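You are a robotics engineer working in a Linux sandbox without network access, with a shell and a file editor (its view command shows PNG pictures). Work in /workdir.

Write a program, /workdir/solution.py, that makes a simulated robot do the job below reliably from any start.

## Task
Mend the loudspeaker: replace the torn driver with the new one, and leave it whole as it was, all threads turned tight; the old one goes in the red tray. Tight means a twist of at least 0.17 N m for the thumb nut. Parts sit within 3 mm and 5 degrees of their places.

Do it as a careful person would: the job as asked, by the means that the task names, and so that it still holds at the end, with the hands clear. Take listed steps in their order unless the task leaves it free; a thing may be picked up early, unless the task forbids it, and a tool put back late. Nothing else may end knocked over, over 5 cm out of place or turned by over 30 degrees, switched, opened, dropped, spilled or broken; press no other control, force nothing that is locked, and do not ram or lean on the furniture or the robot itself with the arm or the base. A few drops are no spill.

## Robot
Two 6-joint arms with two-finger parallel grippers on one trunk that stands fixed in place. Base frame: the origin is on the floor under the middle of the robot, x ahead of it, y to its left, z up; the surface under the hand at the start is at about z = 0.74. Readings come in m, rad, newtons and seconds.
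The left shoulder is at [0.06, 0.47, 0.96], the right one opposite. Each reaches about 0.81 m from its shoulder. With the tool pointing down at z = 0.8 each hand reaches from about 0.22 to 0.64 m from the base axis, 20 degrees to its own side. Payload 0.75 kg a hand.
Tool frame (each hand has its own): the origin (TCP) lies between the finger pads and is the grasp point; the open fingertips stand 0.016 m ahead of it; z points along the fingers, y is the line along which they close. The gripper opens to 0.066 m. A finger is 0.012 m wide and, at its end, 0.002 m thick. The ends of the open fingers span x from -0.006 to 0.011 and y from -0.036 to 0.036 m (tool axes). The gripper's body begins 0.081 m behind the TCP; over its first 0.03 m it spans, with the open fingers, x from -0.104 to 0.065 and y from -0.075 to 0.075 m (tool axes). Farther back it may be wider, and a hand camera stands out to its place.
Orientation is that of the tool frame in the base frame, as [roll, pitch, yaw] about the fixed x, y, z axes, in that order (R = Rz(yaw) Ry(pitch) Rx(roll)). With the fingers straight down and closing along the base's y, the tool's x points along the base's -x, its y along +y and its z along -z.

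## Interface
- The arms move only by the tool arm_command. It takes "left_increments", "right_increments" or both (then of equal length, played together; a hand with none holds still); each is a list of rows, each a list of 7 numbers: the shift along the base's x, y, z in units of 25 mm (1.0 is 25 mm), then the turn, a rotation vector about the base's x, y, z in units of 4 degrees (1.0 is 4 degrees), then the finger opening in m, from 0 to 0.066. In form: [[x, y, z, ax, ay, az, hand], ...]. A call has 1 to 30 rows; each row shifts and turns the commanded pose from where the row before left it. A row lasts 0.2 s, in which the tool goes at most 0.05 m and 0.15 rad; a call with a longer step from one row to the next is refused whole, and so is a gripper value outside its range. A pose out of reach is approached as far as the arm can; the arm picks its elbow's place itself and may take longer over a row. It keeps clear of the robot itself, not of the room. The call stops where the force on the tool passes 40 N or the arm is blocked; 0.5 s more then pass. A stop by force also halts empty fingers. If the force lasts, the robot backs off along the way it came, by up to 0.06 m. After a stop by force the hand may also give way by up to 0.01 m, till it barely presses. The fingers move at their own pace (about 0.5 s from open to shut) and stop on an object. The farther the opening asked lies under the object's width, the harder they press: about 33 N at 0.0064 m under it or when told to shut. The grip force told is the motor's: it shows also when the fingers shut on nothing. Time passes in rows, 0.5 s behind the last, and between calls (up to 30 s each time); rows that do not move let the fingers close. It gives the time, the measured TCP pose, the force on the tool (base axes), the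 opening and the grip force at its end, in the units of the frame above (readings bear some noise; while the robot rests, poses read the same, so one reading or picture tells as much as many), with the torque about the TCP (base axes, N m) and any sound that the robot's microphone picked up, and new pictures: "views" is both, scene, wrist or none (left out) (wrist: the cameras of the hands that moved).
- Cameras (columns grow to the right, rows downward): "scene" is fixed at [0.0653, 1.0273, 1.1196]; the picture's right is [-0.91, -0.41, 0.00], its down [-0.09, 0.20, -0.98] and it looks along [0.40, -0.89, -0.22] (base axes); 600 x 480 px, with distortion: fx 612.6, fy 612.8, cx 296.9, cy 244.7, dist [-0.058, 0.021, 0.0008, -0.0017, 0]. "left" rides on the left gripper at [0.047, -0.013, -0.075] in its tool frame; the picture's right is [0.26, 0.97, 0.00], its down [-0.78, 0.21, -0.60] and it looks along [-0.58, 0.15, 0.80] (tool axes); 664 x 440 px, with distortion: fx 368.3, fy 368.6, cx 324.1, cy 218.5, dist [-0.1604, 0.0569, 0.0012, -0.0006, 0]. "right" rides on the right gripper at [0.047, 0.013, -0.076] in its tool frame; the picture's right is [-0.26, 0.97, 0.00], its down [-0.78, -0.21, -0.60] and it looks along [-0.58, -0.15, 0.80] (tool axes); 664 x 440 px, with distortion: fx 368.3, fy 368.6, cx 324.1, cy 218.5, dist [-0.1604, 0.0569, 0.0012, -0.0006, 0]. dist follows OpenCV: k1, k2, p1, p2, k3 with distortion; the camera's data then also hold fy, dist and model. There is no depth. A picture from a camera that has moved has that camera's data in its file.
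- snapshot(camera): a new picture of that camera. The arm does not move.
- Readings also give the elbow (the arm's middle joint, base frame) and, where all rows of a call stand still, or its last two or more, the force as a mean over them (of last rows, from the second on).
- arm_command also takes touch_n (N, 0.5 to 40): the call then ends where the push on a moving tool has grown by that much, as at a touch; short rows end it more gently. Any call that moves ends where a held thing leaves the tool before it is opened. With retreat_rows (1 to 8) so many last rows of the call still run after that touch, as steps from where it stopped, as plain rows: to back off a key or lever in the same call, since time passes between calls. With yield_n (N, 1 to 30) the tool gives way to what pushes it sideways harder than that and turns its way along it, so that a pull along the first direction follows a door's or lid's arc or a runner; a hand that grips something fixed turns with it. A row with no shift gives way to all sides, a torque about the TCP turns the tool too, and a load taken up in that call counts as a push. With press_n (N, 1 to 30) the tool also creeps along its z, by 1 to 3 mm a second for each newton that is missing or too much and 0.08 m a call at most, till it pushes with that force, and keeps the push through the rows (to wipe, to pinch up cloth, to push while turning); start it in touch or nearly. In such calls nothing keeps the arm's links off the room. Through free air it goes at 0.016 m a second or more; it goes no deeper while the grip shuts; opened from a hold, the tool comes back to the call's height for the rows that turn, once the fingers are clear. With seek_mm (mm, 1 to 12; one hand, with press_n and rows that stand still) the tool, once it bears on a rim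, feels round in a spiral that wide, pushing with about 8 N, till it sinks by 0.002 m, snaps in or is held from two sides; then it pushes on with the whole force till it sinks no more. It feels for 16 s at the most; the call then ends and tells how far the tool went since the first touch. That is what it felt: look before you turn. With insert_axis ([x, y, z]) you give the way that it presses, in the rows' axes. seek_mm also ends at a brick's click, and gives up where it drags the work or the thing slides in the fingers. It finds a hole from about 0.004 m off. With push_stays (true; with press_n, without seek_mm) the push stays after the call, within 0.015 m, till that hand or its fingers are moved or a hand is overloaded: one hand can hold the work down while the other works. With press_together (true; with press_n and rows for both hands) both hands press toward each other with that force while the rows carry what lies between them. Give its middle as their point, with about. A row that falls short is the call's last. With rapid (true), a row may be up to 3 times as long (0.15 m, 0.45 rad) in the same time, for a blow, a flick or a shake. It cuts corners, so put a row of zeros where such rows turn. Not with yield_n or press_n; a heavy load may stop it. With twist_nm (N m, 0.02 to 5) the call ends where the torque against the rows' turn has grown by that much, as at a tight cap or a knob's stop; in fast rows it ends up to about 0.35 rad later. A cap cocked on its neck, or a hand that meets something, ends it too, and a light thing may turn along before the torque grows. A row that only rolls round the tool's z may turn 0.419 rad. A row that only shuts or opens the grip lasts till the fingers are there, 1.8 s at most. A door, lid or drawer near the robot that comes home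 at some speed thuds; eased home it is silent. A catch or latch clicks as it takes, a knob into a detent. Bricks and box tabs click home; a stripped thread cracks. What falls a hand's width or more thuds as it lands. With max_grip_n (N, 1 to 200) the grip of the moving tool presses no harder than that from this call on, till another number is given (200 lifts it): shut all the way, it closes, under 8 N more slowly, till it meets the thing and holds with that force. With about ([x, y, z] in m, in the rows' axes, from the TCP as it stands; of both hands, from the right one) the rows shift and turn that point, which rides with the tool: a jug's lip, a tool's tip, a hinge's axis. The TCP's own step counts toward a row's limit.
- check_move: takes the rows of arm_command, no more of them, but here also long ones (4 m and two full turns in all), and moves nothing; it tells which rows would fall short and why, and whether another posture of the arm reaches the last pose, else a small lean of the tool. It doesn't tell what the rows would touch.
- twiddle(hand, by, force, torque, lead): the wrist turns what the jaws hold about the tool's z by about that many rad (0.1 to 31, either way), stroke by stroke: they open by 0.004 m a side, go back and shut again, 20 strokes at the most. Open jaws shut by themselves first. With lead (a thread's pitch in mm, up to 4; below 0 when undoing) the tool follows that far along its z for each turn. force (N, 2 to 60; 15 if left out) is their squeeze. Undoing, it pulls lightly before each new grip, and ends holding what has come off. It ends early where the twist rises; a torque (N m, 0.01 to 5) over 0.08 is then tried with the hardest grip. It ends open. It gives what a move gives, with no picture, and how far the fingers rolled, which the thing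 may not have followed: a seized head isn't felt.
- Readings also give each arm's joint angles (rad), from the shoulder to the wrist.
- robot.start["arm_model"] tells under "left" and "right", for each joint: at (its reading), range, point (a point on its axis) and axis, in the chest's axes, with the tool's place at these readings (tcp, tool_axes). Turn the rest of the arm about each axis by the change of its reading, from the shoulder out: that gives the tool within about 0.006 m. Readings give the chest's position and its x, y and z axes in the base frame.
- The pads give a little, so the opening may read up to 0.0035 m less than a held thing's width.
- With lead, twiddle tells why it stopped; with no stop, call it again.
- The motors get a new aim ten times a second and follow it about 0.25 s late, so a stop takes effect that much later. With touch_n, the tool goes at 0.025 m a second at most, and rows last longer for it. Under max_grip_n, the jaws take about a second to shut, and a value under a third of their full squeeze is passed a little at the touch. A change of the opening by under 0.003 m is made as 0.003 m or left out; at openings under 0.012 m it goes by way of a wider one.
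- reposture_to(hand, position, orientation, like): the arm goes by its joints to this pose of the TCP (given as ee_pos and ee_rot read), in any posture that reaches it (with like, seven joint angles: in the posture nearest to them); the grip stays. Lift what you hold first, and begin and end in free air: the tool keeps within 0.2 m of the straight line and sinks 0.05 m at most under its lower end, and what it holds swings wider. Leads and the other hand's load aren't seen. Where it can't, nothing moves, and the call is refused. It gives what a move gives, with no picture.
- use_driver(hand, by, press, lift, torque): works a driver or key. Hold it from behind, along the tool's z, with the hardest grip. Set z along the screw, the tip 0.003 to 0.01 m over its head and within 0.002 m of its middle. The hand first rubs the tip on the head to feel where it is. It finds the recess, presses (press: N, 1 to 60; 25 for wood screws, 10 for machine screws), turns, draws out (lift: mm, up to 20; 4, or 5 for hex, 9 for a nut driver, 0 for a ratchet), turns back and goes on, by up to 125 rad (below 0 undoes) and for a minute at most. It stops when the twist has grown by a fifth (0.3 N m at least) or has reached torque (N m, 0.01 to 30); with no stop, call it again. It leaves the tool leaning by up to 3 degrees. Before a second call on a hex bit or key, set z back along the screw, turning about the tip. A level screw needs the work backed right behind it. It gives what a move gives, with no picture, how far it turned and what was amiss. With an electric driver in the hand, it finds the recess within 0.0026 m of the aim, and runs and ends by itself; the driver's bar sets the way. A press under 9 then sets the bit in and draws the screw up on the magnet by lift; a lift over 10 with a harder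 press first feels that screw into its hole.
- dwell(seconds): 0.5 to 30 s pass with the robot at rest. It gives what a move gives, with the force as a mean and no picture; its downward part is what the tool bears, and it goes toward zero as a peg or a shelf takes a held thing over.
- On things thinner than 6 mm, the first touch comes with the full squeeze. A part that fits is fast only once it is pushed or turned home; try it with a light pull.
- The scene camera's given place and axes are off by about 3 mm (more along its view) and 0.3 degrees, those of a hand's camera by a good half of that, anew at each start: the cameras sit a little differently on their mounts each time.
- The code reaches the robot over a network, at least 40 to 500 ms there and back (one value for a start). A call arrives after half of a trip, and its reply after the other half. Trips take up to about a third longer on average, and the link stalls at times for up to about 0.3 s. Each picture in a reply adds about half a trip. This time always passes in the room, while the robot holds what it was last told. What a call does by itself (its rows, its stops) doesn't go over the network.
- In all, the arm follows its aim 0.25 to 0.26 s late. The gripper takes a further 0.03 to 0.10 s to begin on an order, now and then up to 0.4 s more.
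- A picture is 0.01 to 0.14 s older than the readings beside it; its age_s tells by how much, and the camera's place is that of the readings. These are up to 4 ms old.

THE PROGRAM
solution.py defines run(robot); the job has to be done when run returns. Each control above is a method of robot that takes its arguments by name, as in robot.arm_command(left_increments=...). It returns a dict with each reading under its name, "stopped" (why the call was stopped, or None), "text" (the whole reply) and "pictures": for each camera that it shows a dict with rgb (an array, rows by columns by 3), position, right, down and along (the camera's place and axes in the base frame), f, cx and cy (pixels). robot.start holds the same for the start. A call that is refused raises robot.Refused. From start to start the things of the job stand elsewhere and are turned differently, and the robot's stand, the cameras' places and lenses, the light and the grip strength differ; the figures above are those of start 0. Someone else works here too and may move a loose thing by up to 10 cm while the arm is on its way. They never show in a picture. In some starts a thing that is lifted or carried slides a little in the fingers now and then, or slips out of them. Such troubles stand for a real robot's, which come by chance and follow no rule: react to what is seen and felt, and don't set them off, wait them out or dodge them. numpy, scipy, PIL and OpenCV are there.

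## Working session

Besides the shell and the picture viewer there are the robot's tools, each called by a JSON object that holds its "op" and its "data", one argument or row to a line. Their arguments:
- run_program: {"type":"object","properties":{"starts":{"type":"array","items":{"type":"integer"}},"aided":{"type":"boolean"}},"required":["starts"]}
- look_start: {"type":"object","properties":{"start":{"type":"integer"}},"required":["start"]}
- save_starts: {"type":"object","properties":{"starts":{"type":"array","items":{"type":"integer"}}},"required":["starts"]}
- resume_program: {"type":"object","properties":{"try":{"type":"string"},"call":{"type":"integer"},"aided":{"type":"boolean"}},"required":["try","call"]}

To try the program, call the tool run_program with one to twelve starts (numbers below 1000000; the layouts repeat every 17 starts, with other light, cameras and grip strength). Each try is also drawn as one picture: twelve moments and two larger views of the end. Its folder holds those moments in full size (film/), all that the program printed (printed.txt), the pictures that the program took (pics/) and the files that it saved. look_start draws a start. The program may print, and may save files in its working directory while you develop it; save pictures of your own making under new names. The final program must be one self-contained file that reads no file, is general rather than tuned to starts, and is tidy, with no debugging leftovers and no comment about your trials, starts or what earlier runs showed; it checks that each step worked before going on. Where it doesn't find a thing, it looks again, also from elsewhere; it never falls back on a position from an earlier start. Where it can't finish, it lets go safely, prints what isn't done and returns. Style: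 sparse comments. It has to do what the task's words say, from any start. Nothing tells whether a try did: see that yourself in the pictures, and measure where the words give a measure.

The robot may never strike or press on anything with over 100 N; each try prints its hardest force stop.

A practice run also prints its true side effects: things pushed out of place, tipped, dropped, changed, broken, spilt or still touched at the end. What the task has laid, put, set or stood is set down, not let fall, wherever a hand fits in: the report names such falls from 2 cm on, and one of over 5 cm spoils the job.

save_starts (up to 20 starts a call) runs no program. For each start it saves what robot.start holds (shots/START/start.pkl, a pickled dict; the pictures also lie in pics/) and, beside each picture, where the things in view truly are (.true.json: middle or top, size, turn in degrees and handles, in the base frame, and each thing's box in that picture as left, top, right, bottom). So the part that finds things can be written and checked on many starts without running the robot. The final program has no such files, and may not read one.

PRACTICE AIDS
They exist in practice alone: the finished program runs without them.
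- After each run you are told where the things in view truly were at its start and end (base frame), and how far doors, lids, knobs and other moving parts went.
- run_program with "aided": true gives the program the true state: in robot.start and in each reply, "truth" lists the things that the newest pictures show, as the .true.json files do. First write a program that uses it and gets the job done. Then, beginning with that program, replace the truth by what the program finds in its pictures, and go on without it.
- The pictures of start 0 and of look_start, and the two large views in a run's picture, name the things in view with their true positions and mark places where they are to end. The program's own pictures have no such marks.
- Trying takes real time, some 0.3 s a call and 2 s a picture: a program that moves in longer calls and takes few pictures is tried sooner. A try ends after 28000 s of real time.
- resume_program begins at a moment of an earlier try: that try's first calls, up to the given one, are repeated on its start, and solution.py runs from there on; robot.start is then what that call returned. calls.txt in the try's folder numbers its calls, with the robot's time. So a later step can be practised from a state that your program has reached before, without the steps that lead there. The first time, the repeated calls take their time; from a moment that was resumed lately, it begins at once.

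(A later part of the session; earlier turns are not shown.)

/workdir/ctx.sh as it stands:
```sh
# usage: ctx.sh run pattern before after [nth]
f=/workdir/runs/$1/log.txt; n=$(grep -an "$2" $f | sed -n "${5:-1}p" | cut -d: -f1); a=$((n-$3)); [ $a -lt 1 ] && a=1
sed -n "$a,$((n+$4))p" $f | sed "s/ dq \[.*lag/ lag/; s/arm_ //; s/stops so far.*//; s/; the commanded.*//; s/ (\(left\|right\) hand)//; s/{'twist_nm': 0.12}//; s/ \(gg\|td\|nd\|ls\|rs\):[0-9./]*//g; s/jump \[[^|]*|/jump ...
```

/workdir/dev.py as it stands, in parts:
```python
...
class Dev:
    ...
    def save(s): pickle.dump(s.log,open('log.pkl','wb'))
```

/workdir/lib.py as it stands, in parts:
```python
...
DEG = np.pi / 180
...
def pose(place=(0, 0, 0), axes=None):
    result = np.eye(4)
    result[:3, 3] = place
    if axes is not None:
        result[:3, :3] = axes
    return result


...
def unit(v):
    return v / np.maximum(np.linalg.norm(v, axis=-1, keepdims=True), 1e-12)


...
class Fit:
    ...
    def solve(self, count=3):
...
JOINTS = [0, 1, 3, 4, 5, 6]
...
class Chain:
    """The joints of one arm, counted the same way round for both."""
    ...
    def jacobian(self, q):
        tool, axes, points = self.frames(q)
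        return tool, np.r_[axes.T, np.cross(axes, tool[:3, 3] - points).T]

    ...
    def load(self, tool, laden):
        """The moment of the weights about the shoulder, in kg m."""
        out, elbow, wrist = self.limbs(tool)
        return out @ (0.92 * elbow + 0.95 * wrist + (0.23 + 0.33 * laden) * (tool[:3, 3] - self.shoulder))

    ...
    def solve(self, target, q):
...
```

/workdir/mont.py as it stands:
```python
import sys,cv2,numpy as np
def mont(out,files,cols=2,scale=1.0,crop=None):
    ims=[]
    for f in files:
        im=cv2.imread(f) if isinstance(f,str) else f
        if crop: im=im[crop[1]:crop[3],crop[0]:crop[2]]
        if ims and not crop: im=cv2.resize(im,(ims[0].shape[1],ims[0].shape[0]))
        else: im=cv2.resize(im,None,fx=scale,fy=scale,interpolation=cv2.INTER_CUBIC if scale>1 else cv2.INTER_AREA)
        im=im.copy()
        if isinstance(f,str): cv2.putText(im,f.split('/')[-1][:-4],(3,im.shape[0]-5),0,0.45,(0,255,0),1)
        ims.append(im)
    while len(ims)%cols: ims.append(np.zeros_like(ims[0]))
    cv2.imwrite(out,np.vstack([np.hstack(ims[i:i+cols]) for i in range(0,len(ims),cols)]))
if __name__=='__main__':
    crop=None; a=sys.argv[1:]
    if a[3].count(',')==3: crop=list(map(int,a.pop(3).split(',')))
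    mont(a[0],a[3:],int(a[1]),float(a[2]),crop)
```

View /workdir/v/m.png

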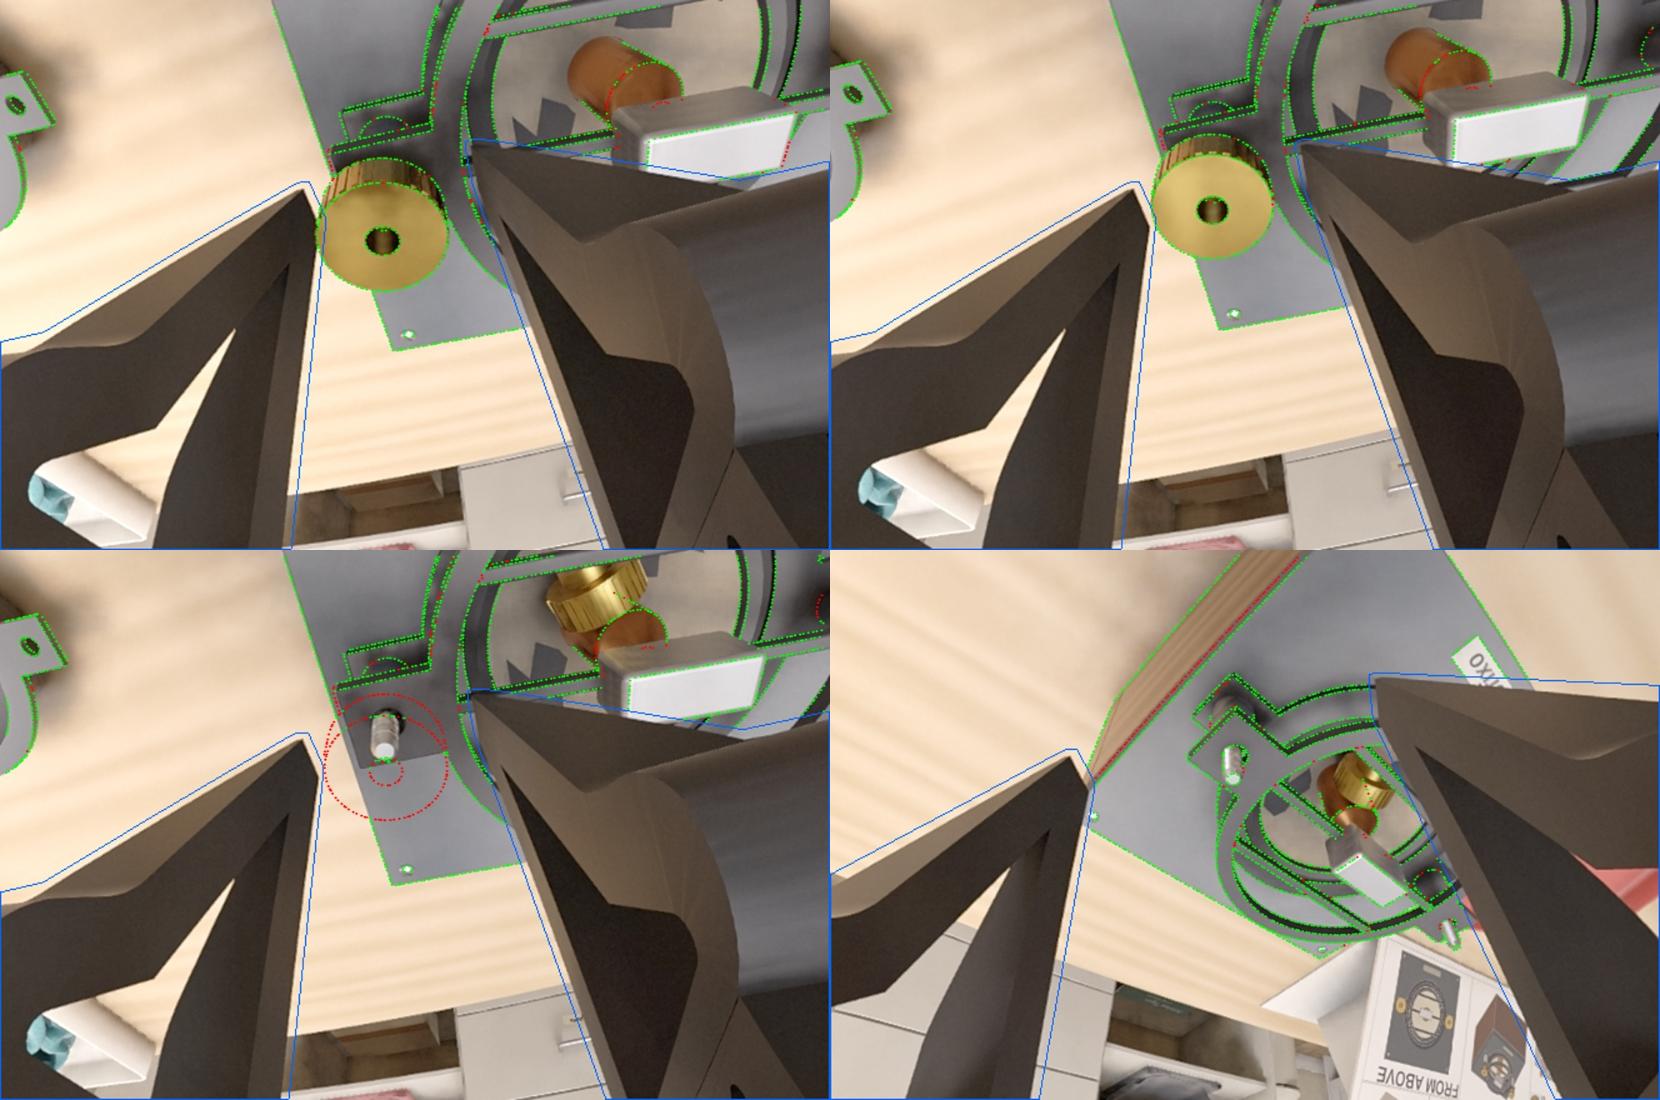

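```bash
cd /workdir && grep -n "STUD_TOP\|def nut_shape" -A0 src/b_shapes.py; sed -n '/def nut_shape/,/^def /p' src/b_shapes.py; cat > t34.py <<'E'
import re,glob,sys,numpy as np
rows=[]
for f in sorted(sum([glob.glob(f'runs/{p}*/log.txt') for p in sys.argv[1:]],[])):
    L=open(f,errors='ignore').read().split('\n'); z=[]; step=None; out={}
    for l in L:
        if l.startswith('====='): step=l.split()[1]
        m=re.match(r'\s+#\d+ t\d+ \w+ (\w) n(\d+) d\[([^\]]*)\].*-> \[([^\]]*)\]',l)
        if m: z.append((float(m.group(4).split()[2]),float(m.group(3).split()[2])))
        m=re.match(r'\s+spin ([\d.-]+) -> ([\d.-]+) miss \[([^\]]*)\] lean ([\d.]+)',l)
        if m:
            a,b=float(m.group(1)),float(m.group(2)); mz=float(m.group(3).split()[2])
            out.setdefault(step,[]).append(f'{b:.1f}:{z[-1][0]-z[-2][0]:+.0f}/{-mz:+.0f}')
            rows.append((int(step),a,b,z[-1][0]-z[-2][0],-mz,z[-1][1],float(m.group(4))))
    for k in '0','1':
        if k in out: print(f.split('/')[1][4:],k,' '.join(out[k][-7:]))
r=np.array(rows)
for name,s in ('undo',r[:,0]<2),('top',(r[:,0]<2)&(r[:,1]>4.7)),('do',r[:,0]>2):
    print(name,s.sum(),'drift',np.percentile(r[s,3],[1,5,25,50,75,95,99]).round(1),'high',np.percentile(r[s,4],[1,5,25,50,75,95,99]).round(1))
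E
python3 t34.py 038 040
```

```text
134:STUD_Y, STUD_TOP = 67, 43.5
--
190:def nut_shape():
def nut_shape():
    s = Shape(20)
    s.tube(0, 0, 3.3, 12.4, 13.5, 14, ends=(False, True))
    s.tube(0, 0, 3.3, 12.8, 4.7, 13.5, ends=(True, False))
    s.tube(0, 0, 3.3, 7, 0, 4.7, weight=0)
    return s


TRAY_SIZE, TRAY_FLOOR = np.array([200, 170]) * MM, 5 * MM


def tray_shape():
start1 0 4.1:+1/+2 4.7:+3/+4 5.1:+2/+5 5.5:+4/+4 5.9:+1/+5 6.0:+2/-1 6.1:+4/+2
start1 1 3.9:+2/+2 4.3:+2/+3 4.8:+3/+1 5.5:+2/+4 6.0:+2/+6 6.0:+2/+4 6.0:+1/+1
start11 0 4.0:+3/+5 4.6:+2/+2 5.1:+3/+4 5.8:-2/+1 5.8:-1/+0 5.9:+2/+2 5.8:+0/+3
start11 1 4.4:+0/+1 5.0:+1/+1 5.6:-0/+0 5.9:+1/+1 5.8:+0/+1 5.6:+0/+2 5.9:+0/+2
start12 0 4.0:+1/+1 4.5:+2/+3 5.0:+1/-0 5.6:+4/+4 5.8:+0/+4 6.0:-1/-3 6.0:+2/-0
start12 1 4.0:+2/+1 4.6:+1/+2 5.2:+2/+3 5.7:+1/-0 6.0:+2/+2 5.9:+2/+3 6.0:+2/+2
start14 0 4.4:-0/+2 4.7:-0/+2 5.1:-1/+1 5.4:-0/+0 5.8:+1/+2 5.8:+0/+1 6.0:-2/-0
start14 1 5.7:+2/+4 5.8:+3/+7 5.6:+2/+3 5.7:+2/+2 6.0:+1/+1 6.0:+1/+2 6.0:+2/+5
start15 0 5.5:-0/+2 5.7:+1/+3 5.8:+0/+3 6.0:+1/+3 5.6:+1/+5 6.0:+0/-1 5.8:+0/-1
start15 1 4.9:+0/+1 5.1:+2/+3 5.4:+1/-2 5.8:+4/+2 6.0:+1/+3 6.0:+2/+5 6.0:+1/+7
start16 0 3.9:+0/-2 4.4:+2/-0 5.0:+0/-0 5.5:+1/+0 5.9:+2/+2 5.9:+1/+3 5.9:+1/+4
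start16 1 4.3:-1/-3 4.8:+4/-0 5.2:+1/+1 5.7:-3/-1 6.0:+1/+1 6.1:+9/+10 5.8:+3/+2
start2 0 4.0:+1/+4 4.7:-0/+3 5.3:+1/+2 5.8:+3/+6 6.1:+1/+1 6.1:+1/+2 6.3:+2/+4
start2 1 5.1:+1/+2 5.6:+0/+2 5.6:-0/+2 5.9:+0/+2 5.9:+1/+3 5.8:+0/+3 6.0:+1/+4
start3 0 5.0:+0/+3 5.1:+2/+5 5.5:-1/-1 5.7:+1/+0 6.0:+1/+1 5.9:-1/+0 5.9:+3/+4
start3 1 4.4:+2/+1 5.0:+2/+3 5.5:+2/+1 5.8:+2/+3 5.9:+3/+2 5.8:+3/+3 6.1:+3/+6
start5 0 3.5:+3/+5 4.0:-1/-1 4.7:+0/+3 5.4:+0/+3 5.9:-2/+1 6.0:+3/+4 6.1:-1/+3
start5 1 5.6:+1/+2 5.6:+2/+4 5.7:+3/+2 5.8:+1/+0 5.8:+1/+1 5.9:+3/+4 5.9:+3/+1
start6 0 4.9:+4/+5 5.2:-1/-2 5.6:+2/+3 5.9:+6/+8 5.9:+4/+4 5.7:+9/+13 6.1:+6/+6
start6 1 5.7:+0/+2 5.6:+0/-1 5.6:+2/+1 5.8:+2/+1 5.7:+1/+2 5.8:-0/+2 5.9:+1/+3
start7 0 3.9:+2/+3 4.5:+1/+4 5.1:+1/+5 5.7:+2/-0 6.1:+1/+1 6.1:+2/+3 6.1:+2/+4
start7 1 5.7:+1/+0 5.8:+2/+2 5.7:+2/+4 5.8:+1/-1 5.6:+1/+0 5.6:+1/+2 5.9:+1/+2
start8 0 5.0:+3/+3 5.1:+1/+4 5.6:+3/+6 5.8:+1/+0 6.1:+0/+1 6.1:+3/+4 6.0:+1/+5
start8 1 3.6:+1/+2 4.1:-0/+2 4.7:+1/-0 5.3:+1/+0 5.9:+0/+0 6.3:+1/+1 5.9:-1/+1
start18 0 4.7:+2/-2 5.1:+1/-1 5.4:+0/-1 5.8:+1/+1 5.9:+3/+3 6.0:+2/+5 5.9:+5/+10
start18 1 3.6:+0/-1 4.1:+0/-0 4.7:+0/-0 5.3:+0/-0 5.9:+1/+1 6.3:-0/-0 6.2:-1/-1
start20 0 4.4:-1/-1 4.7:-0/-2 5.0:+1/-1 5.3:-0/-2 5.7:+0/-1 5.9:-0/-1 5.8:+2/+3
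start20 1 3.9:+2/-1 4.3:+2/+1 4.9:+1/+2 5.5:+1/+2 5.6:+1/+3 5.5:+1/+4 5.5:+2/+7
start22 0 3.9:-0/+1 4.5:+2/+3 5.2:+0/+3 5.9:+0/+0 5.7:+1/+2 5.7:+3/+6 5.8:+1/+2
start22 1 3.9:+1/+2 4.3:+1/+3 4.9:+1/+4 5.5:+1/+0 5.9:+1/+1 5.8:+1/+2 5.8:+1/+0
start23 0 4.8:-0/-0 5.2:+2/+1 5.5:+1/+2 5.8:-3/-2 5.9:-1/+2 6.0:+2/+4 5.7:+3/+7
start23 1 4.0:+0/-1 4.6:-1/-2 5.1:+1/+3 5.6:+0/+3 5.9:+1/+3 5.7:+0/+4 5.7:+0/+4
start24 0 4.0:+1/+3 4.7:+1/+4 5.3:+1/+4 5.8:+2/+6 6.2:+0/+1 6.2:+2/+2 6.0:+2/+5
start24 1 6.0:+1/+4 6.0:-0/+1 6.0:+1/+2 5.6:+1/+0 5.6:+2/+3 5.8:+2/+5 5.8:+1/-0
start25 0 5.0:+3/+2 5.3:+4/+5 5.4:+2/+6 5.7:+3/+1 5.9:+4/+5 6.1:+2/-2 6.3:+3/+2
start25 1 3.8:-0/-2 4.4:+2/-1 5.0:+2/+1 5.5:+2/+2 6.2:+2/+1 6.3:+1/+2 6.3:+1/+3
start26 0 4.0:+0/-0 4.5:+1/+0 5.1:+1/+2 5.7:+1/+2 5.7:+2/+4 5.8:+1/-0 5.7:-2/-2
start26 1 3.8:-0/-2 4.4:+2/-0 4.8:+2/+1 5.4:+4/+1 5.5:+4/+6 5.8:+4/-1 5.5:+5/+6
start27 0 4.0:+1/+4 4.7:-1/+0 5.2:+0/-0 5.9:+1/+0 6.0:+1/+1 6.0:+1/+1 6.0:+2/+2
start27 1 2.5:+2/+1 3.1:+1/+1 3.8:+0/+0 4.4:+5/+5 4.8:+4/+5 5.3:-0/-5 5.3:+4/+5
start30 0 4.0:+2/+3 4.5:+0/+3 5.2:-0/+1 5.8:+3/+3 6.0:+2/+2 6.2:+2/-1 6.1:+2/+1
start30 1 3.7:+2/+2 4.3:-0/+0 4.9:-0/+0 5.4:+0/+0 5.9:-0/+0 5.9:+0/+1 6.0:+2/+3
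start31 0 4.6:+0/+2 5.0:+4/+5 5.3:+1/+1 5.8:+1/+2 6.1:+1/+3 6.2:+2/+4 6.2:+0/+4
start31 1 3.6:-3/-1 4.4:+1/-0 5.0:+0/+0 5.7:+2/+2 6.1:+2/+3 6.0:+1/+4 6.1:-1/+0
start32 0 3.9:+2/+4 4.6:+2/+4 5.0:+1/+4 5.6:+2/+1 6.1:+1/+2 6.1:+2/-1 6.0:+1/+0
start32 1 4.9:-1/-1 5.3:-0/+1 5.6:-2/-1 5.8:-2/-3 5.8:-1/+1 5.9:+1/+2 5.9:-1/-2
start33 0 3.9:+1/+2 4.5:+2/+1 5.2:+1/+1 5.8:+1/+1 6.1:+2/+3 6.0:-0/-0 6.0:+2/+2
start33 1 4.6:+1/+4 5.0:+3/+4 5.4:+2/+6 5.9:-1/+0 6.1:+2/+2 6.0:+1/-2 6.0:+3/+0
undo 837 drift [-2.3 -1.2  0.3  1.   1.9  3.6  5.3] high [-3.7 -2.2 -0.1  1.4  2.9  5.2  6.9]
top 326 drift [-2.  -0.9  0.6  1.2  1.9  3.5  5.6] high [-2.8 -1.5  0.5  1.8  3.3  5.8  8. ]
do 577 drift [-2.9 -1.8 -0.1  0.7  1.9  3.9  5.4] high [-4.8 -2.6  0.   1.8  3.2  5.7  7.6]
```

```bash
cd /workdir && cat > t35.py <<'E'
import pickle,glob,sys,numpy as np
from lib import *
import types
rows=[]
for f in sorted(sum([glob.glob(f'runs/{p}*/rec.pkl') for p in sys.argv[1:]],[])):
    h=open(f,'rb'); recs=[]
    while True:
        try: recs.append(pickle.load(h))
        except Exception: break
    st=recs[0][2]
    chest=pose(st["chest position"], Rotation.from_matrix(np.array(st["chest axes"]).T).as_matrix())
    ch={s:Chain(st['arm_model'][s],chest) for s in('left','right')}
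    def qof(r,s):
        read=pose(r[s+"_ee_pos"],Rotation.from_euler("xyz", r[s+"_ee_rot"]).as_matrix())
        return ch[s].solve(read,np.array(r[s+"_joint angles"])[JOINTS]*ch[s].signs),read
    prev=st
    for name,k,r in recs[1:]:
        if name=='arm_command':
            s='left' if 'left_increments' in k else 'right'
            R=np.array(k[s+'_increments'])
            if len(R)>=8 and len(set(R[:,6]))==2 and abs(R[0,6]-.036)<1e-6:
                q0,t0=qof(prev,s); q1,t1=qof(r,s); J=ch[s].jacobian(q0)[1]
                n=(np.diff(R[:,6])<0).sum()
                sgn=np.sign(R[np.argmax(np.abs(R[:,5])>2),5])
                out=unit((t0[:3,3]-ch[s].shoulder)*[1,1,0])
                rows.append(np.r_[(q1-q0)*1e3,J[5]*(q1-q0)*1e3,n,sgn,ch[s].load(t0,False),np.arccos(-t0[2,2])/DEG,R[0,2]*25,(t1-t0)[:3,3]@out*1e3])
        if name!='snapshot': prev=r
r=np.array(rows); np.save('v/spins.npy',r); print(r.shape)
np.set_printoptions(precision=1,suppress=True,linewidth=150)
for name,s in ('all',r[:,0]<1e9),('ccw',r[:,13]>0),('cw',r[:,13]<0),('lean<3',r[:,15]<3),('lean3-8',(r[:,15]>3)&(r[:,15]<8)),('lean>8',r[:,15]>8),('cmd up',r[:,16]>4),('cmd dn',r[:,16]<-4),('cmd0',abs(r[:,16])<4):
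    print(name,s.sum(),'dq',r[s,:5].mean(0),r[s,:5].std(0),'dz',r[s,6:11].mean(0),'sum %.1f %.1f'%(r[s,6:11].sum(1).mean(),r[s,6:11].sum(1).std()),'out %.1f'%r[s,17].mean())
E
python3 t35.py 038 040
```

```text
(1406, 18)
all 1406 dq [ 0.3 -1.  -1.6 -0.3  1.2] [1.5 3.2 8.1 1.6 5.2] dz [ 0.   0.6  0.5  0.  -0. ] sum 1.0 1.6 out 0.1
ccw 839 dq [ 0.7 -1.2 -1.5 -0.5  0.8] [1.3 2.  5.6 1.5 4. ] dz [ 0.   0.7  0.4  0.  -0. ] sum 1.1 1.5 out 0.2
cw 567 dq [-0.3 -0.8 -1.6 -0.1  1.7] [ 1.6  4.3 10.8  1.8  6.7] dz [ 0.   0.5  0.5  0.  -0. ] sum 0.9 1.7 out -0.0
lean<3 481 dq [ 0.3 -0.7 -2.1 -0.3  0.9] [1.4 2.1 5.7 1.5 4.2] dz [0.  0.4 0.6 0.  0. ] sum 1.0 1.2 out 0.3
lean3-8 422 dq [ 0.5 -1.  -1.6 -0.7  0.9] [1.9 2.9 7.3 1.5 3.9] dz [ 0.   0.6  0.5  0.  -0. ] sum 1.0 1.4 out 0.2
lean>8 503 dq [ 0.1 -1.4 -1.  -0.   1.6] [ 1.1  4.1 10.4  1.7  6.8] dz [ 0.   0.8  0.3  0.  -0.1] sum 1.1 2.0 out -0.1
cmd up 349 dq [ 0.3 -0.6 -1.4 -0.2  1.3] [1.8 3.3 7.7 1.8 4.8] dz [ 0.   0.3  0.4  0.  -0. ] sum 0.8 1.7 out 0.1
cmd dn 145 dq [ 0.1 -0.1 -5.4 -0.6  3.6] [ 1.5  5.4 12.4  1.7  8.2] dz [ 0.   0.   1.7  0.  -0.1] sum 1.7 1.9 out 0.4
cmd0 912 dq [ 0.3 -1.4 -1.  -0.4  0.8] [1.3 2.6 7.2 1.5 4.7] dz [ 0.   0.8  0.3  0.  -0. ] sum 1.1 1.5 out 0.1
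```

```bash
cd /workdir && for r in 26 30; do echo == $r; grep -a "=====\|PRINT\|TRUTH loud\|stopped\|RECOVER" runs/040_start$r/log.txt | uniq | cut -c1-150 | sed 's/loudspeaker cabinet//'; done
```

```text
== 26
     TRUTH  [0.46, 0.0, 0.816] -90.0 0
===== 0 take_off_nut left nut
     TRUTH  [0.472, 0.01, 0.816] -99.0 0
===== 1 take_off_nut right nut
     TRUTH  [0.474, 0.009, 0.816] -98.0 0
===== 2 take_off_guard guard
===== 3 take_off_sleeve left sleeve
PRINT Trying again, as the left sleeve is not where it should be
RECOVER left sleeve studs [-0.00 -0.09 -16.77 | 487.04  28.74 853.35]
     TRUTH  [0.465, -0.033, 0.816] -106.0 0
===== 4 take_off_sleeve right sleeve
     TRUTH  [0.465, -0.033, 0.816] -106.0 0
===== 5 hand_over torn driver
     TRUTH  [0.465, -0.033, 0.816] -106.0 0
===== 6 discard torn driver
     TRUTH  [0.465, -0.033, 0.816] -106.0 0
===== 7 put_on new driver
     TRUTH  [0.465, -0.033, 0.816] -106.0 0
===== 8 put_on right sleeve
     TRUTH  [0.465, -0.033, 0.816] -106.0 0
===== 9 put_on left sleeve
     TRUTH  [0.465, -0.033, 0.816] -106.0 0
===== 10 put_on guard
     TRUTH  [0.465, -0.033, 0.816] -106.0 0
===== 11 screw_on right nut
     TRUTH  [0.468, -0.037, 0.816] -104.0 0
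===== 12 screw_on left nut
PRINT Trying again, as the left nut is not where it should be
RECOVER left nut baffle [-0.06 -0.12 -14.18 | 430.45  24.84 848.61]
     TRUTH  [0.468, -0.037, 0.816] -104.0 0
     TRUTH  [0.469, -0.033, 0.816] -103.0 0
PRINT DONE
== 30
     TRUTH  [0.41, 0.0, 0.816] -90.0 0
===== 0 take_off_nut left nut
     TRUTH  [0.418, 0.008, 0.816] -96.0 0
===== 1 take_off_nut right nut
     TRUTH  [0.421, 0.004, 0.816] -98.0 0
===== 2 take_off_guard guard
===== 3 take_off_sleeve left sleeve
     TRUTH  [0.421, 0.004, 0.816] -98.0 0
===== 4 take_off_sleeve right sleeve
     TRUTH  [0.421, 0.004, 0.816] -98.0 0
===== 5 hand_over torn driver
     TRUTH  [0.421, 0.004, 0.816] -98.0 0
===== 6 discard torn driver
     TRUTH  [0.421, 0.004, 0.816] -98.0 0
===== 7 put_on new driver
PRINT Trying again, as the new driver is not seated
RECOVER new driver studs [-0.35 -3.02 -1.27 | 431.72   4.49 850.34]
     TRUTH  [0.42, 0.004, 0.816] -97.0 0
===== 8 put_on right sleeve
     TRUTH  [0.42, 0.004, 0.816] -97.0 0
===== 9 put_on left sleeve
PRINT Trying again, as the left sleeve is not where it should be
RECOVER left sleeve baffle [-0.02 -0.03 -7.32 | 359.23  43.84 846.75]
     TRUTH  [0.42, 0.004, 0.816] -97.0 0
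===== 10 put_on guard
PRINT Trying again, as the guard is not where it should be
RECOVER guard table [-0.15  0.13 60.33 | 317.74 -532.02 736.68]
     TRUTH  [0.42, 0.004, 0.816] -97.0 0
===== 11 screw_on right nut
PRINT Trying again, as the fingers are off the right nut
RECOVER right nut studs [ 0.42 -0.47 -20.79 | 398.24 -74.78 877.54]
     TRUTH  [0.418, -0.016, 0.816] -111.0 0
     TRUTH  [0.419, -0.016, 0.816] -110.0 0
===== 12 screw_on left nut
     TRUTH  [0.422, -0.016, 0.816] -111.0 0
PRINT DONE
```

```bash
cd /workdir && W=200 sh ctx.sh 040_start26 "===== 2 " 0 62
```

```text
===== 2 take_off_guard guard
 #129 t303 r n14 d[ -62.8 -407.2 73.7] r52 -> [ 354.4 -449.1 1016.8] F[ 2.2 -0.3 -0.7] T[-0.01, -0.06, -0.03] w65.6 g0
 miss [-1.5 1.4 0.3] [ 0.2 0.3 -0. ] lag [ 1. -19. -2. -1. 4. 6.] slack 217 load 0.34
 look #130 r 2.1s cab 0.00/0 jump [ 0.00 -0.00 0.00] 
--- grasp guard right cost 48 lean 38 rel -0 heading -9 gap 15.3 slack 23 load 0.94 0.1s
 #131 t310 r n29 d[113.3 469.6 -77.7] r40 -> [465.1 18.5 933.6] F[-2.8 -5.5 0.1] T[0.1, 0.03, 0.08] w46.4 g0
 miss [-0.8 -1.1 0.9] [-0.2 0.4 -0.2] lag [ 1. -4. -28. -3. 11. -4.] slack 18 load 0.94
 look #132 r 3.0s cab 0.76/203 jump [ 0.42 -0.92 -1.10]
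 sink from [ 0.6 -1.9 -32.4]
 #133 t312 r n4 d[ 0.3 -2.2 -32.4] r1 -> [464.3 18.2 906.5] F[0.2 0.4 0.3] T[-0.04, 0.08, -0.05] w42.4 g0
 miss [ 0.5 -1.7 3.5] [-0.3 -0.1 -0.1] lag [-1. -4. -8. -9. 2. 1.] slack 23 load 0.94
 #134 t313 r n1 d[ 1.2 -1. -3.4] r1 -> [465.4 17.2 900. ] F[-2.9 -3.9 1.1] T[0.08, 0.0, 0.05] w42.4 g0
 corr [-0.3 -0.1 -0.1 0.3 -1.7 -3.5] > [ 0.3 -0.5 0.2 0.6 -0. 3.1] cmd [ 0. 8. 0. -11. -0. 12.] got [ 0. 15. -4. -10. 2. 6.] lag [ -1. -11. -4. -10. -0. 6.]
 sink True [0.3 0.3 1.6]
 #135 t315 r n2 d[0. 0. 0.] r0 -> [465.5 17.3 900. ] F[-1. -1.1 2.3] T[-0.03, 0.08, -0.04] w31.2 g33
 #136 t317 r n5 d[-0. 2.5 38. ] r2 -> [465.7 17.4 914.8] F[ 1.5 2.2 -2. ] T[0.07, -0.07, 0.09] w31.2 g33
 miss [ 0.4 -0.2 1.4] [-0.4 -0.4 -0.1] lag [ 1. -45. -10. -7. -1. 6.] slack 19 load 0.95
 #137 t319 r n5 d[-0.5 -0.7 19.3] r1 -> [466.8 17.6 937.1] F[ 4.5 7.1 -1. ] T[-0.03, 0.03, -0.08] w31.2 g33
 miss [-0.8 0.5 -4.6] [-0. 0.4 0. ] lag [ 2. -42. -8. -7. 1. -1.] slack 15 load 0.95
 look #138 r 3.1s cab 0.79/173 jump [ 0.04 -0.26 -0.81] 
 held guard [-0.33 38.21 0.45 | 8.93 -0.00 21.49] in cab [ 0.30 -0.03 -0.29 | 2.50 1.68 63.09]
 #139 t326 r n30 d[ -20.5 -271.8 -26.2] r51 -> [ 446. -251.7 924.7] F[ 3.1 2.2 -1.1] T[-0.09, 0.05, 0.02] w31.2 g33
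 #140 t332 r n24 d[ -16.6 -214.8 -8.2] r26 -> [ 429.1 -463.5 921.3] F[ 2.3 -0.5 -1.4] T[0.0, 0.06, 0.06] w31.2 g33
 miss [-0.8 -2.6 3.6] [ 0.2 -0.2 -0.3] lag [-14. -28. -1. 8. 6. -9.] slack 285 load 0.41
 look #141 r 5.4s cab 0.49/6 jump [ 0.00 0.00 0.00] 
 held guard [-0.16 37.84 0.61 | 8.91 0.01 21.51] in cab [-0.10 -0.16 53.75 | 31.52 -469.82 54.91]
 #142 t335 r n7 d[ -2.8 -3.2 -155.4] r2 -> [ 426.6 -466.2 773.2] F[0.1 0. 0.2] T[0.1, -0.02, -0.01] w31.2 g32
 miss [-0.9 1.7 2.8] [0.1 0.1 0.7] lag [-12. -12. -3. -25. 3. 19.] slack 309 load 0.52
 sink from [ -0.9 1.7 -17.2]
 #143 t336 r n3 d[ 8.8 2. -10.2] r1 -> [ 431.9 -465. 760.6] F[-2. -0.6 0.9] T[0.01, 0.0, 0.1] w31.2 g33
 miss [-2.9 -0.3 2.4] [0. 0.3 0.4] lag [-10. -14. -10. -25. 8. 17.] slack 302 load 0.54
 #144 t337 r n1 d[-6.7 1. -7.6] r2 -> [ 432. -465.4 759.4] F[-1.3 -0.3 10.3] T[-0.12, -0.22, -0.15] w31.2 g33
 corr [ 0. 0.3 0.4 -6.2 0.7 -4. ] > [-0. -0.5 0.2 -5.8 0.9 -2.7] cmd [ -1. 17. -0. -36. 0. 30.] got [ -0. 4. -11. -37. 1. 38.] lag [-11. -1. 1. -24. 7. 8.]
 #145 t338 r n1 d[-4.8 0.7 -3.6] r1 -> [ 432.1 -465.6 759.3] F[ 2.4 0.7 12.4] T[-0.07, -0.34, -0.28] w31.2 g32
 corr [-0. -0.5 0.2 -6.5 1.1 -4. ] > [-0.1 -1. 0. -6.3 1.2 -3.8] cmd [ -0. 6. -0. -38. 0. 32.] got [ -0. 1. -6. -24. 1. 25.] lag [-11. 5. 7. -38. 6. 15.]
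 sink False [-5.9 1.1 -3.1]
 #146 t339 r n3 d[13.7 -0.3 10.4] r3 -> [ 434.2 -463.6 759.6] F[-1.9 -0. 2.7] T[0.04, 0.0, 0.05] w43.2 g0
 #147 t341 r n6 d[ 0.7 -0.4 43.5] r1 -> [ 436.8 -465.5 797.7] F[ 2.3 -0.4 -2.2] T[-0.07, -0.03, -0.09] w43.2 g0
 miss [-1.7 1.5 2. ] [0.1 0. 0.4] lag [ -9. -33. 2. -12. 13. 8.] slack 299 load 0.52
 look #148 r 2.6s cab 0.00/0 jump [ 0.00 -0.00 0.00]
 #149 t344 r n11 d[ 4.3 -3.4 127.1] r1 -> [ 438.7 -467.1 921. ] F[ 0.8 0. -2.5] T[-0.04, -0.02, -0.11] w43.2 g0
 miss [0. 0.6 3.1] [-0. -0.2 0.4] lag [ -9. -28. -19. -6. 11. 4.] slack 274 load 0.43
=== CHECKPOINT 2 at call 149, wall 704 {'reposture_to': 11, 'arm_command': 560, 'snapshot': 99}
===== 3 take_off_sleeve left sleeve
--- grasp left sleeve left cost 11 lean 8 rel -0 heading -39 gap 6.1 slack 39 load 0.90 0.1s
 #150 t346 repo r n1 d[0 0 0] r0 -> [ 274.9 -401.4 1018.9] F[ 0.9 -0.6 -2.5] T[0.09, -0.05, -0.01] w43.2 g0
 #151 t350 l n14 d[ 220.3 -334.3 -83.7] r23 -> [487.5 73.9 927. ] F[-5.2 4.4 -2.1] T[-0.06, -0.09, -0.02] w31.2 g0
 miss [-1.3 -0. 0.2] [-0.2 0. -0. ] lag [ -1. -14. -3. 0. -8. -1.] slack 25 load 0.90
 look #152 l 4.5s cab 0.10/174 jump [ 0.00 0.00 -0.00] rn:0.33/9
PRINT Trying again, as the left sleeve is not where it should be
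 #153 t352 l n2 d[0. 0. 0.] r0 -> [487.6 74. 927.7] F[-4.9 4.6 -1.2] T[-0.08, -0.06, 0.02] w27.2 g0
 look #154 l 2.6s cab 0.11/186 jump [ 0.00 0.00 0.00] rn:0.36/11
 #155 t355 repo l n1 d[0 0 0] r0 -> [ 270.4 402.6 1017.2] F[ 2.4 -1.5 0.8] T[-0.06, -0.1, 0.01] w27.2 g0
 #156 t358 r n14 d[130.7 363.9 -81.2] r32 -> [405.1 -39.3 937.5] F[-4.1 -3.6 -0.7] T[0.06, -0.07, -0.01] w66.0 g0
 miss [-1. -0. -0.3] [0.6 0.3 0.3] lag [ -2. -6. -15. 6. 2. -4.] slack 46 load 0.85
 look #157 r 2.9s cab 0.14/398 jump [ 0.00 -0.00 0.00] ln:0.16/50 rn:0.11/123
 look #158 r 8.9s cab 0.73/412 jump [ -0.15 -0.39 0.15] ln:0.10/84 rn:0.82/29
 #159 t367 repo r n1 d[0 0 0] r0 -> [ 273. -400.2 1019.1] F[2. 1.1 0.7] T[0.06, 0.01, -0.01] w66.0 g0
 #160 t370 l n13 d[ 195.7 -320.2 -84.4] r27 -> [462.5 86.7 927. ] F[-4.8 4. -1.5] T[-0.1, -0.05, -0.01] w66.0 g0
 miss [-0.8 0.9 0.1] [-0. 0.2 -0.1] lag [ 0. -7. -16. 1. 2. 7.] slack 45 load 0.86
 look #161 l 4.1s cab 0.71/392 jump [ 0.50 -0.13 0.32] ln:0.14/124 rt:0.57/30
```

```bash
cd /workdir && ls runs/040_start26 runs/040_start26/film; cat runs/040_start26/printed.txt | tail; sed -n 136,142p runs/040_start26/calls.txt | cut -c1-200; python3 - <<'E'
import pickle,numpy as np
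h=open('/workdir/runs/040_start26/rec.pkl','rb'); recs=[]
while True:
    try: recs.append(pickle.load(h))
    except Exception: break
for i in range(128,156):
    n,k,r=recs[i]
    t=[(x['centre'],x['yaw']) for x in r.get('truth',[]) if 'cabinet' in x['name'] and 'centre' in x]
    print(i,n,round(r['time_s'],1),t,[l for l in r['text'].split('\n') if 'heard' in l or 'sound' in l])
np.set_printoptions(precision=1,suppress=True,linewidth=150)
R=np.array(recs[139][1]['right_increments']); print(np.cumsum(R[:,:3]*25,0)[:12], R[:12,3:6]*4)
E
```

```text
runs/040_start26:
calls.txt
ck_0.pkl
ck_1.pkl
ck_10.pkl
ck_11.pkl
ck_12.pkl
ck_2.pkl
ck_3.pkl
ck_4.pkl
ck_5.pkl
ck_6.pkl
ck_7.pkl
ck_8.pkl
ck_9.pkl
film
film.png
log.txt
ov
pics
printed.txt
rec.pkl
solution.py

runs/040_start26/film:
00_0s.png
01_50s.png
02_84s.png
03_135s.png
04_173s.png
05_275s.png
06_350s.png
07_453s.png
08_545s.png
09_755s.png
10_895s.png
11_1050s.png
Trying again, as the left sleeve is not where it should be
Trying again, as the left nut is not where it should be
DONE
136 316.9 s arm_command
137 318.6 s arm_command
138 318.7 s snapshot
139 326.1 s arm_command
140 331.6 s arm_command
141 331.7 s snapshot
142 334.6 s arm_commandTraceback (most recent call last):
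  File "<stdin>", line 9, in <module>
KeyError: 'time_s'
```

```bash
cd /workdir && cat > rr.py <<'E'
import pickle,numpy as np
np.set_printoptions(precision=1,suppress=True,linewidth=150)
def load(run):
    h=open(f'/workdir/runs/{run}/rec.pkl','rb'); recs=[]
    while True:
        try: recs.append(pickle.load(h))
        except Exception: return recs
E
python3 - <<'E'
from rr import *
recs=load('040_start26')
for i in range(128,156):
    n,k,r=recs[i]
    t=[(x['centre'],x['yaw']) for x in r.get('truth',[]) if 'cabinet' in x['name'] and 'centre' in x]
    print(i,n,r.get('time_s'),t,[l for l in r['text'].split('\n') if 'heard' in l or 'sound' in l])
R=np.array(recs[139][1]['right_increments']); print(np.c_[np.cumsum(R[:,:3]*25,0)[:14], R[:14,3:6]*4])
E
python3 mont.py v/m.png 2 0.8 runs/040_start26/ov/0138.jpg runs/040_start26/ov/0152.jpg runs/040_start26/film/05_275s.png runs/040_start26/film/06_350s.png
```

```text
128 snapshot None [([0.474, 0.009, 0.816], -98.0)] []
129 arm_command 303.4 [] []
130 snapshot None [] []
131 arm_command 310.3 [([0.474, 0.009, 0.816], -98.0)] []
132 snapshot None [([0.474, 0.009, 0.816], -98.0)] []
133 arm_command 312.4 [([0.474, 0.009, 0.816], -98.0)] []
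134 arm_command 313.3 [([0.474, 0.009, 0.816], -98.0)] []
135 arm_command 315.3 [([0.474, 0.009, 0.816], -98.0)] []
136 arm_command 316.9 [([0.474, 0.009, 0.816], -98.0)] []
137 arm_command 318.6 [([0.474, 0.009, 0.816], -98.0)] []
138 snapshot None [([0.474, 0.009, 0.816], -98.0)] []
139 arm_command 326.1 [([0.465, -0.033, 0.816], -106.0)] []
140 arm_command 331.6 [] []
141 snapshot None [] []
142 arm_command 334.6 [([0.465, -0.033, 0.816], -106.0)] []
143 arm_command 335.9 [([0.465, -0.033, 0.816], -106.0)] []
144 arm_command 336.7 [([0.465, -0.033, 0.816], -106.0)] []
145 arm_command 337.6 [([0.465, -0.033, 0.816], -106.0)] []
146 arm_command 339.0 [([0.465, -0.033, 0.816], -106.0)] []
147 arm_command 340.9 [([0.465, -0.033, 0.816], -106.0)] []
148 snapshot None [([0.465, -0.033, 0.816], -106.0)] []
149 arm_command 344.4 [] []
150 reposture_to 346.5 [] []
151 arm_command 349.9 [([0.465, -0.033, 0.816], -106.0)] []
152 snapshot None [([0.465, -0.033, 0.816], -106.0)] []
153 arm_command 351.6 [([0.465, -0.033, 0.816], -106.0)] []
154 snapshot None [([0.465, -0.033, 0.816], -106.0)] []
155 reposture_to 354.7 [] []
[[   0.5   -1.   -15.9   -1.     1.2   -0. ]
 [  -0.2  -10.4  -16.2   -1.4    1.8    1.4]
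 [  -1.   -19.7  -16.6   -1.3    1.8    1.4]
 [  -1.7  -29.   -16.9   -1.2    1.7    1.4]
 [  -2.4  -38.4  -17.3   -1.1    1.7    1.4]
 [  -3.1  -47.7  -17.7   -1.     1.7    1.5]
 [  -3.9  -57.   -18.    -0.8    1.7    1.5]
 [  -4.6  -66.4  -18.4   -0.7    1.6    1.5]
 [  -5.3  -75.7  -18.7   -0.6    1.6    1.5]
 [  -6.   -85.1  -19.1   -0.5    1.6    1.5]
 [  -6.7  -94.4  -19.4   -0.4    1.5    1.5]
 [  -7.5 -103.7  -19.8   -0.3    1.5    1.5]
 [  -8.2 -113.1  -20.2   -0.2    1.4    1.5]
 [  -8.9 -122.4  -20.5   -0.1    1.3    1.5]]
```

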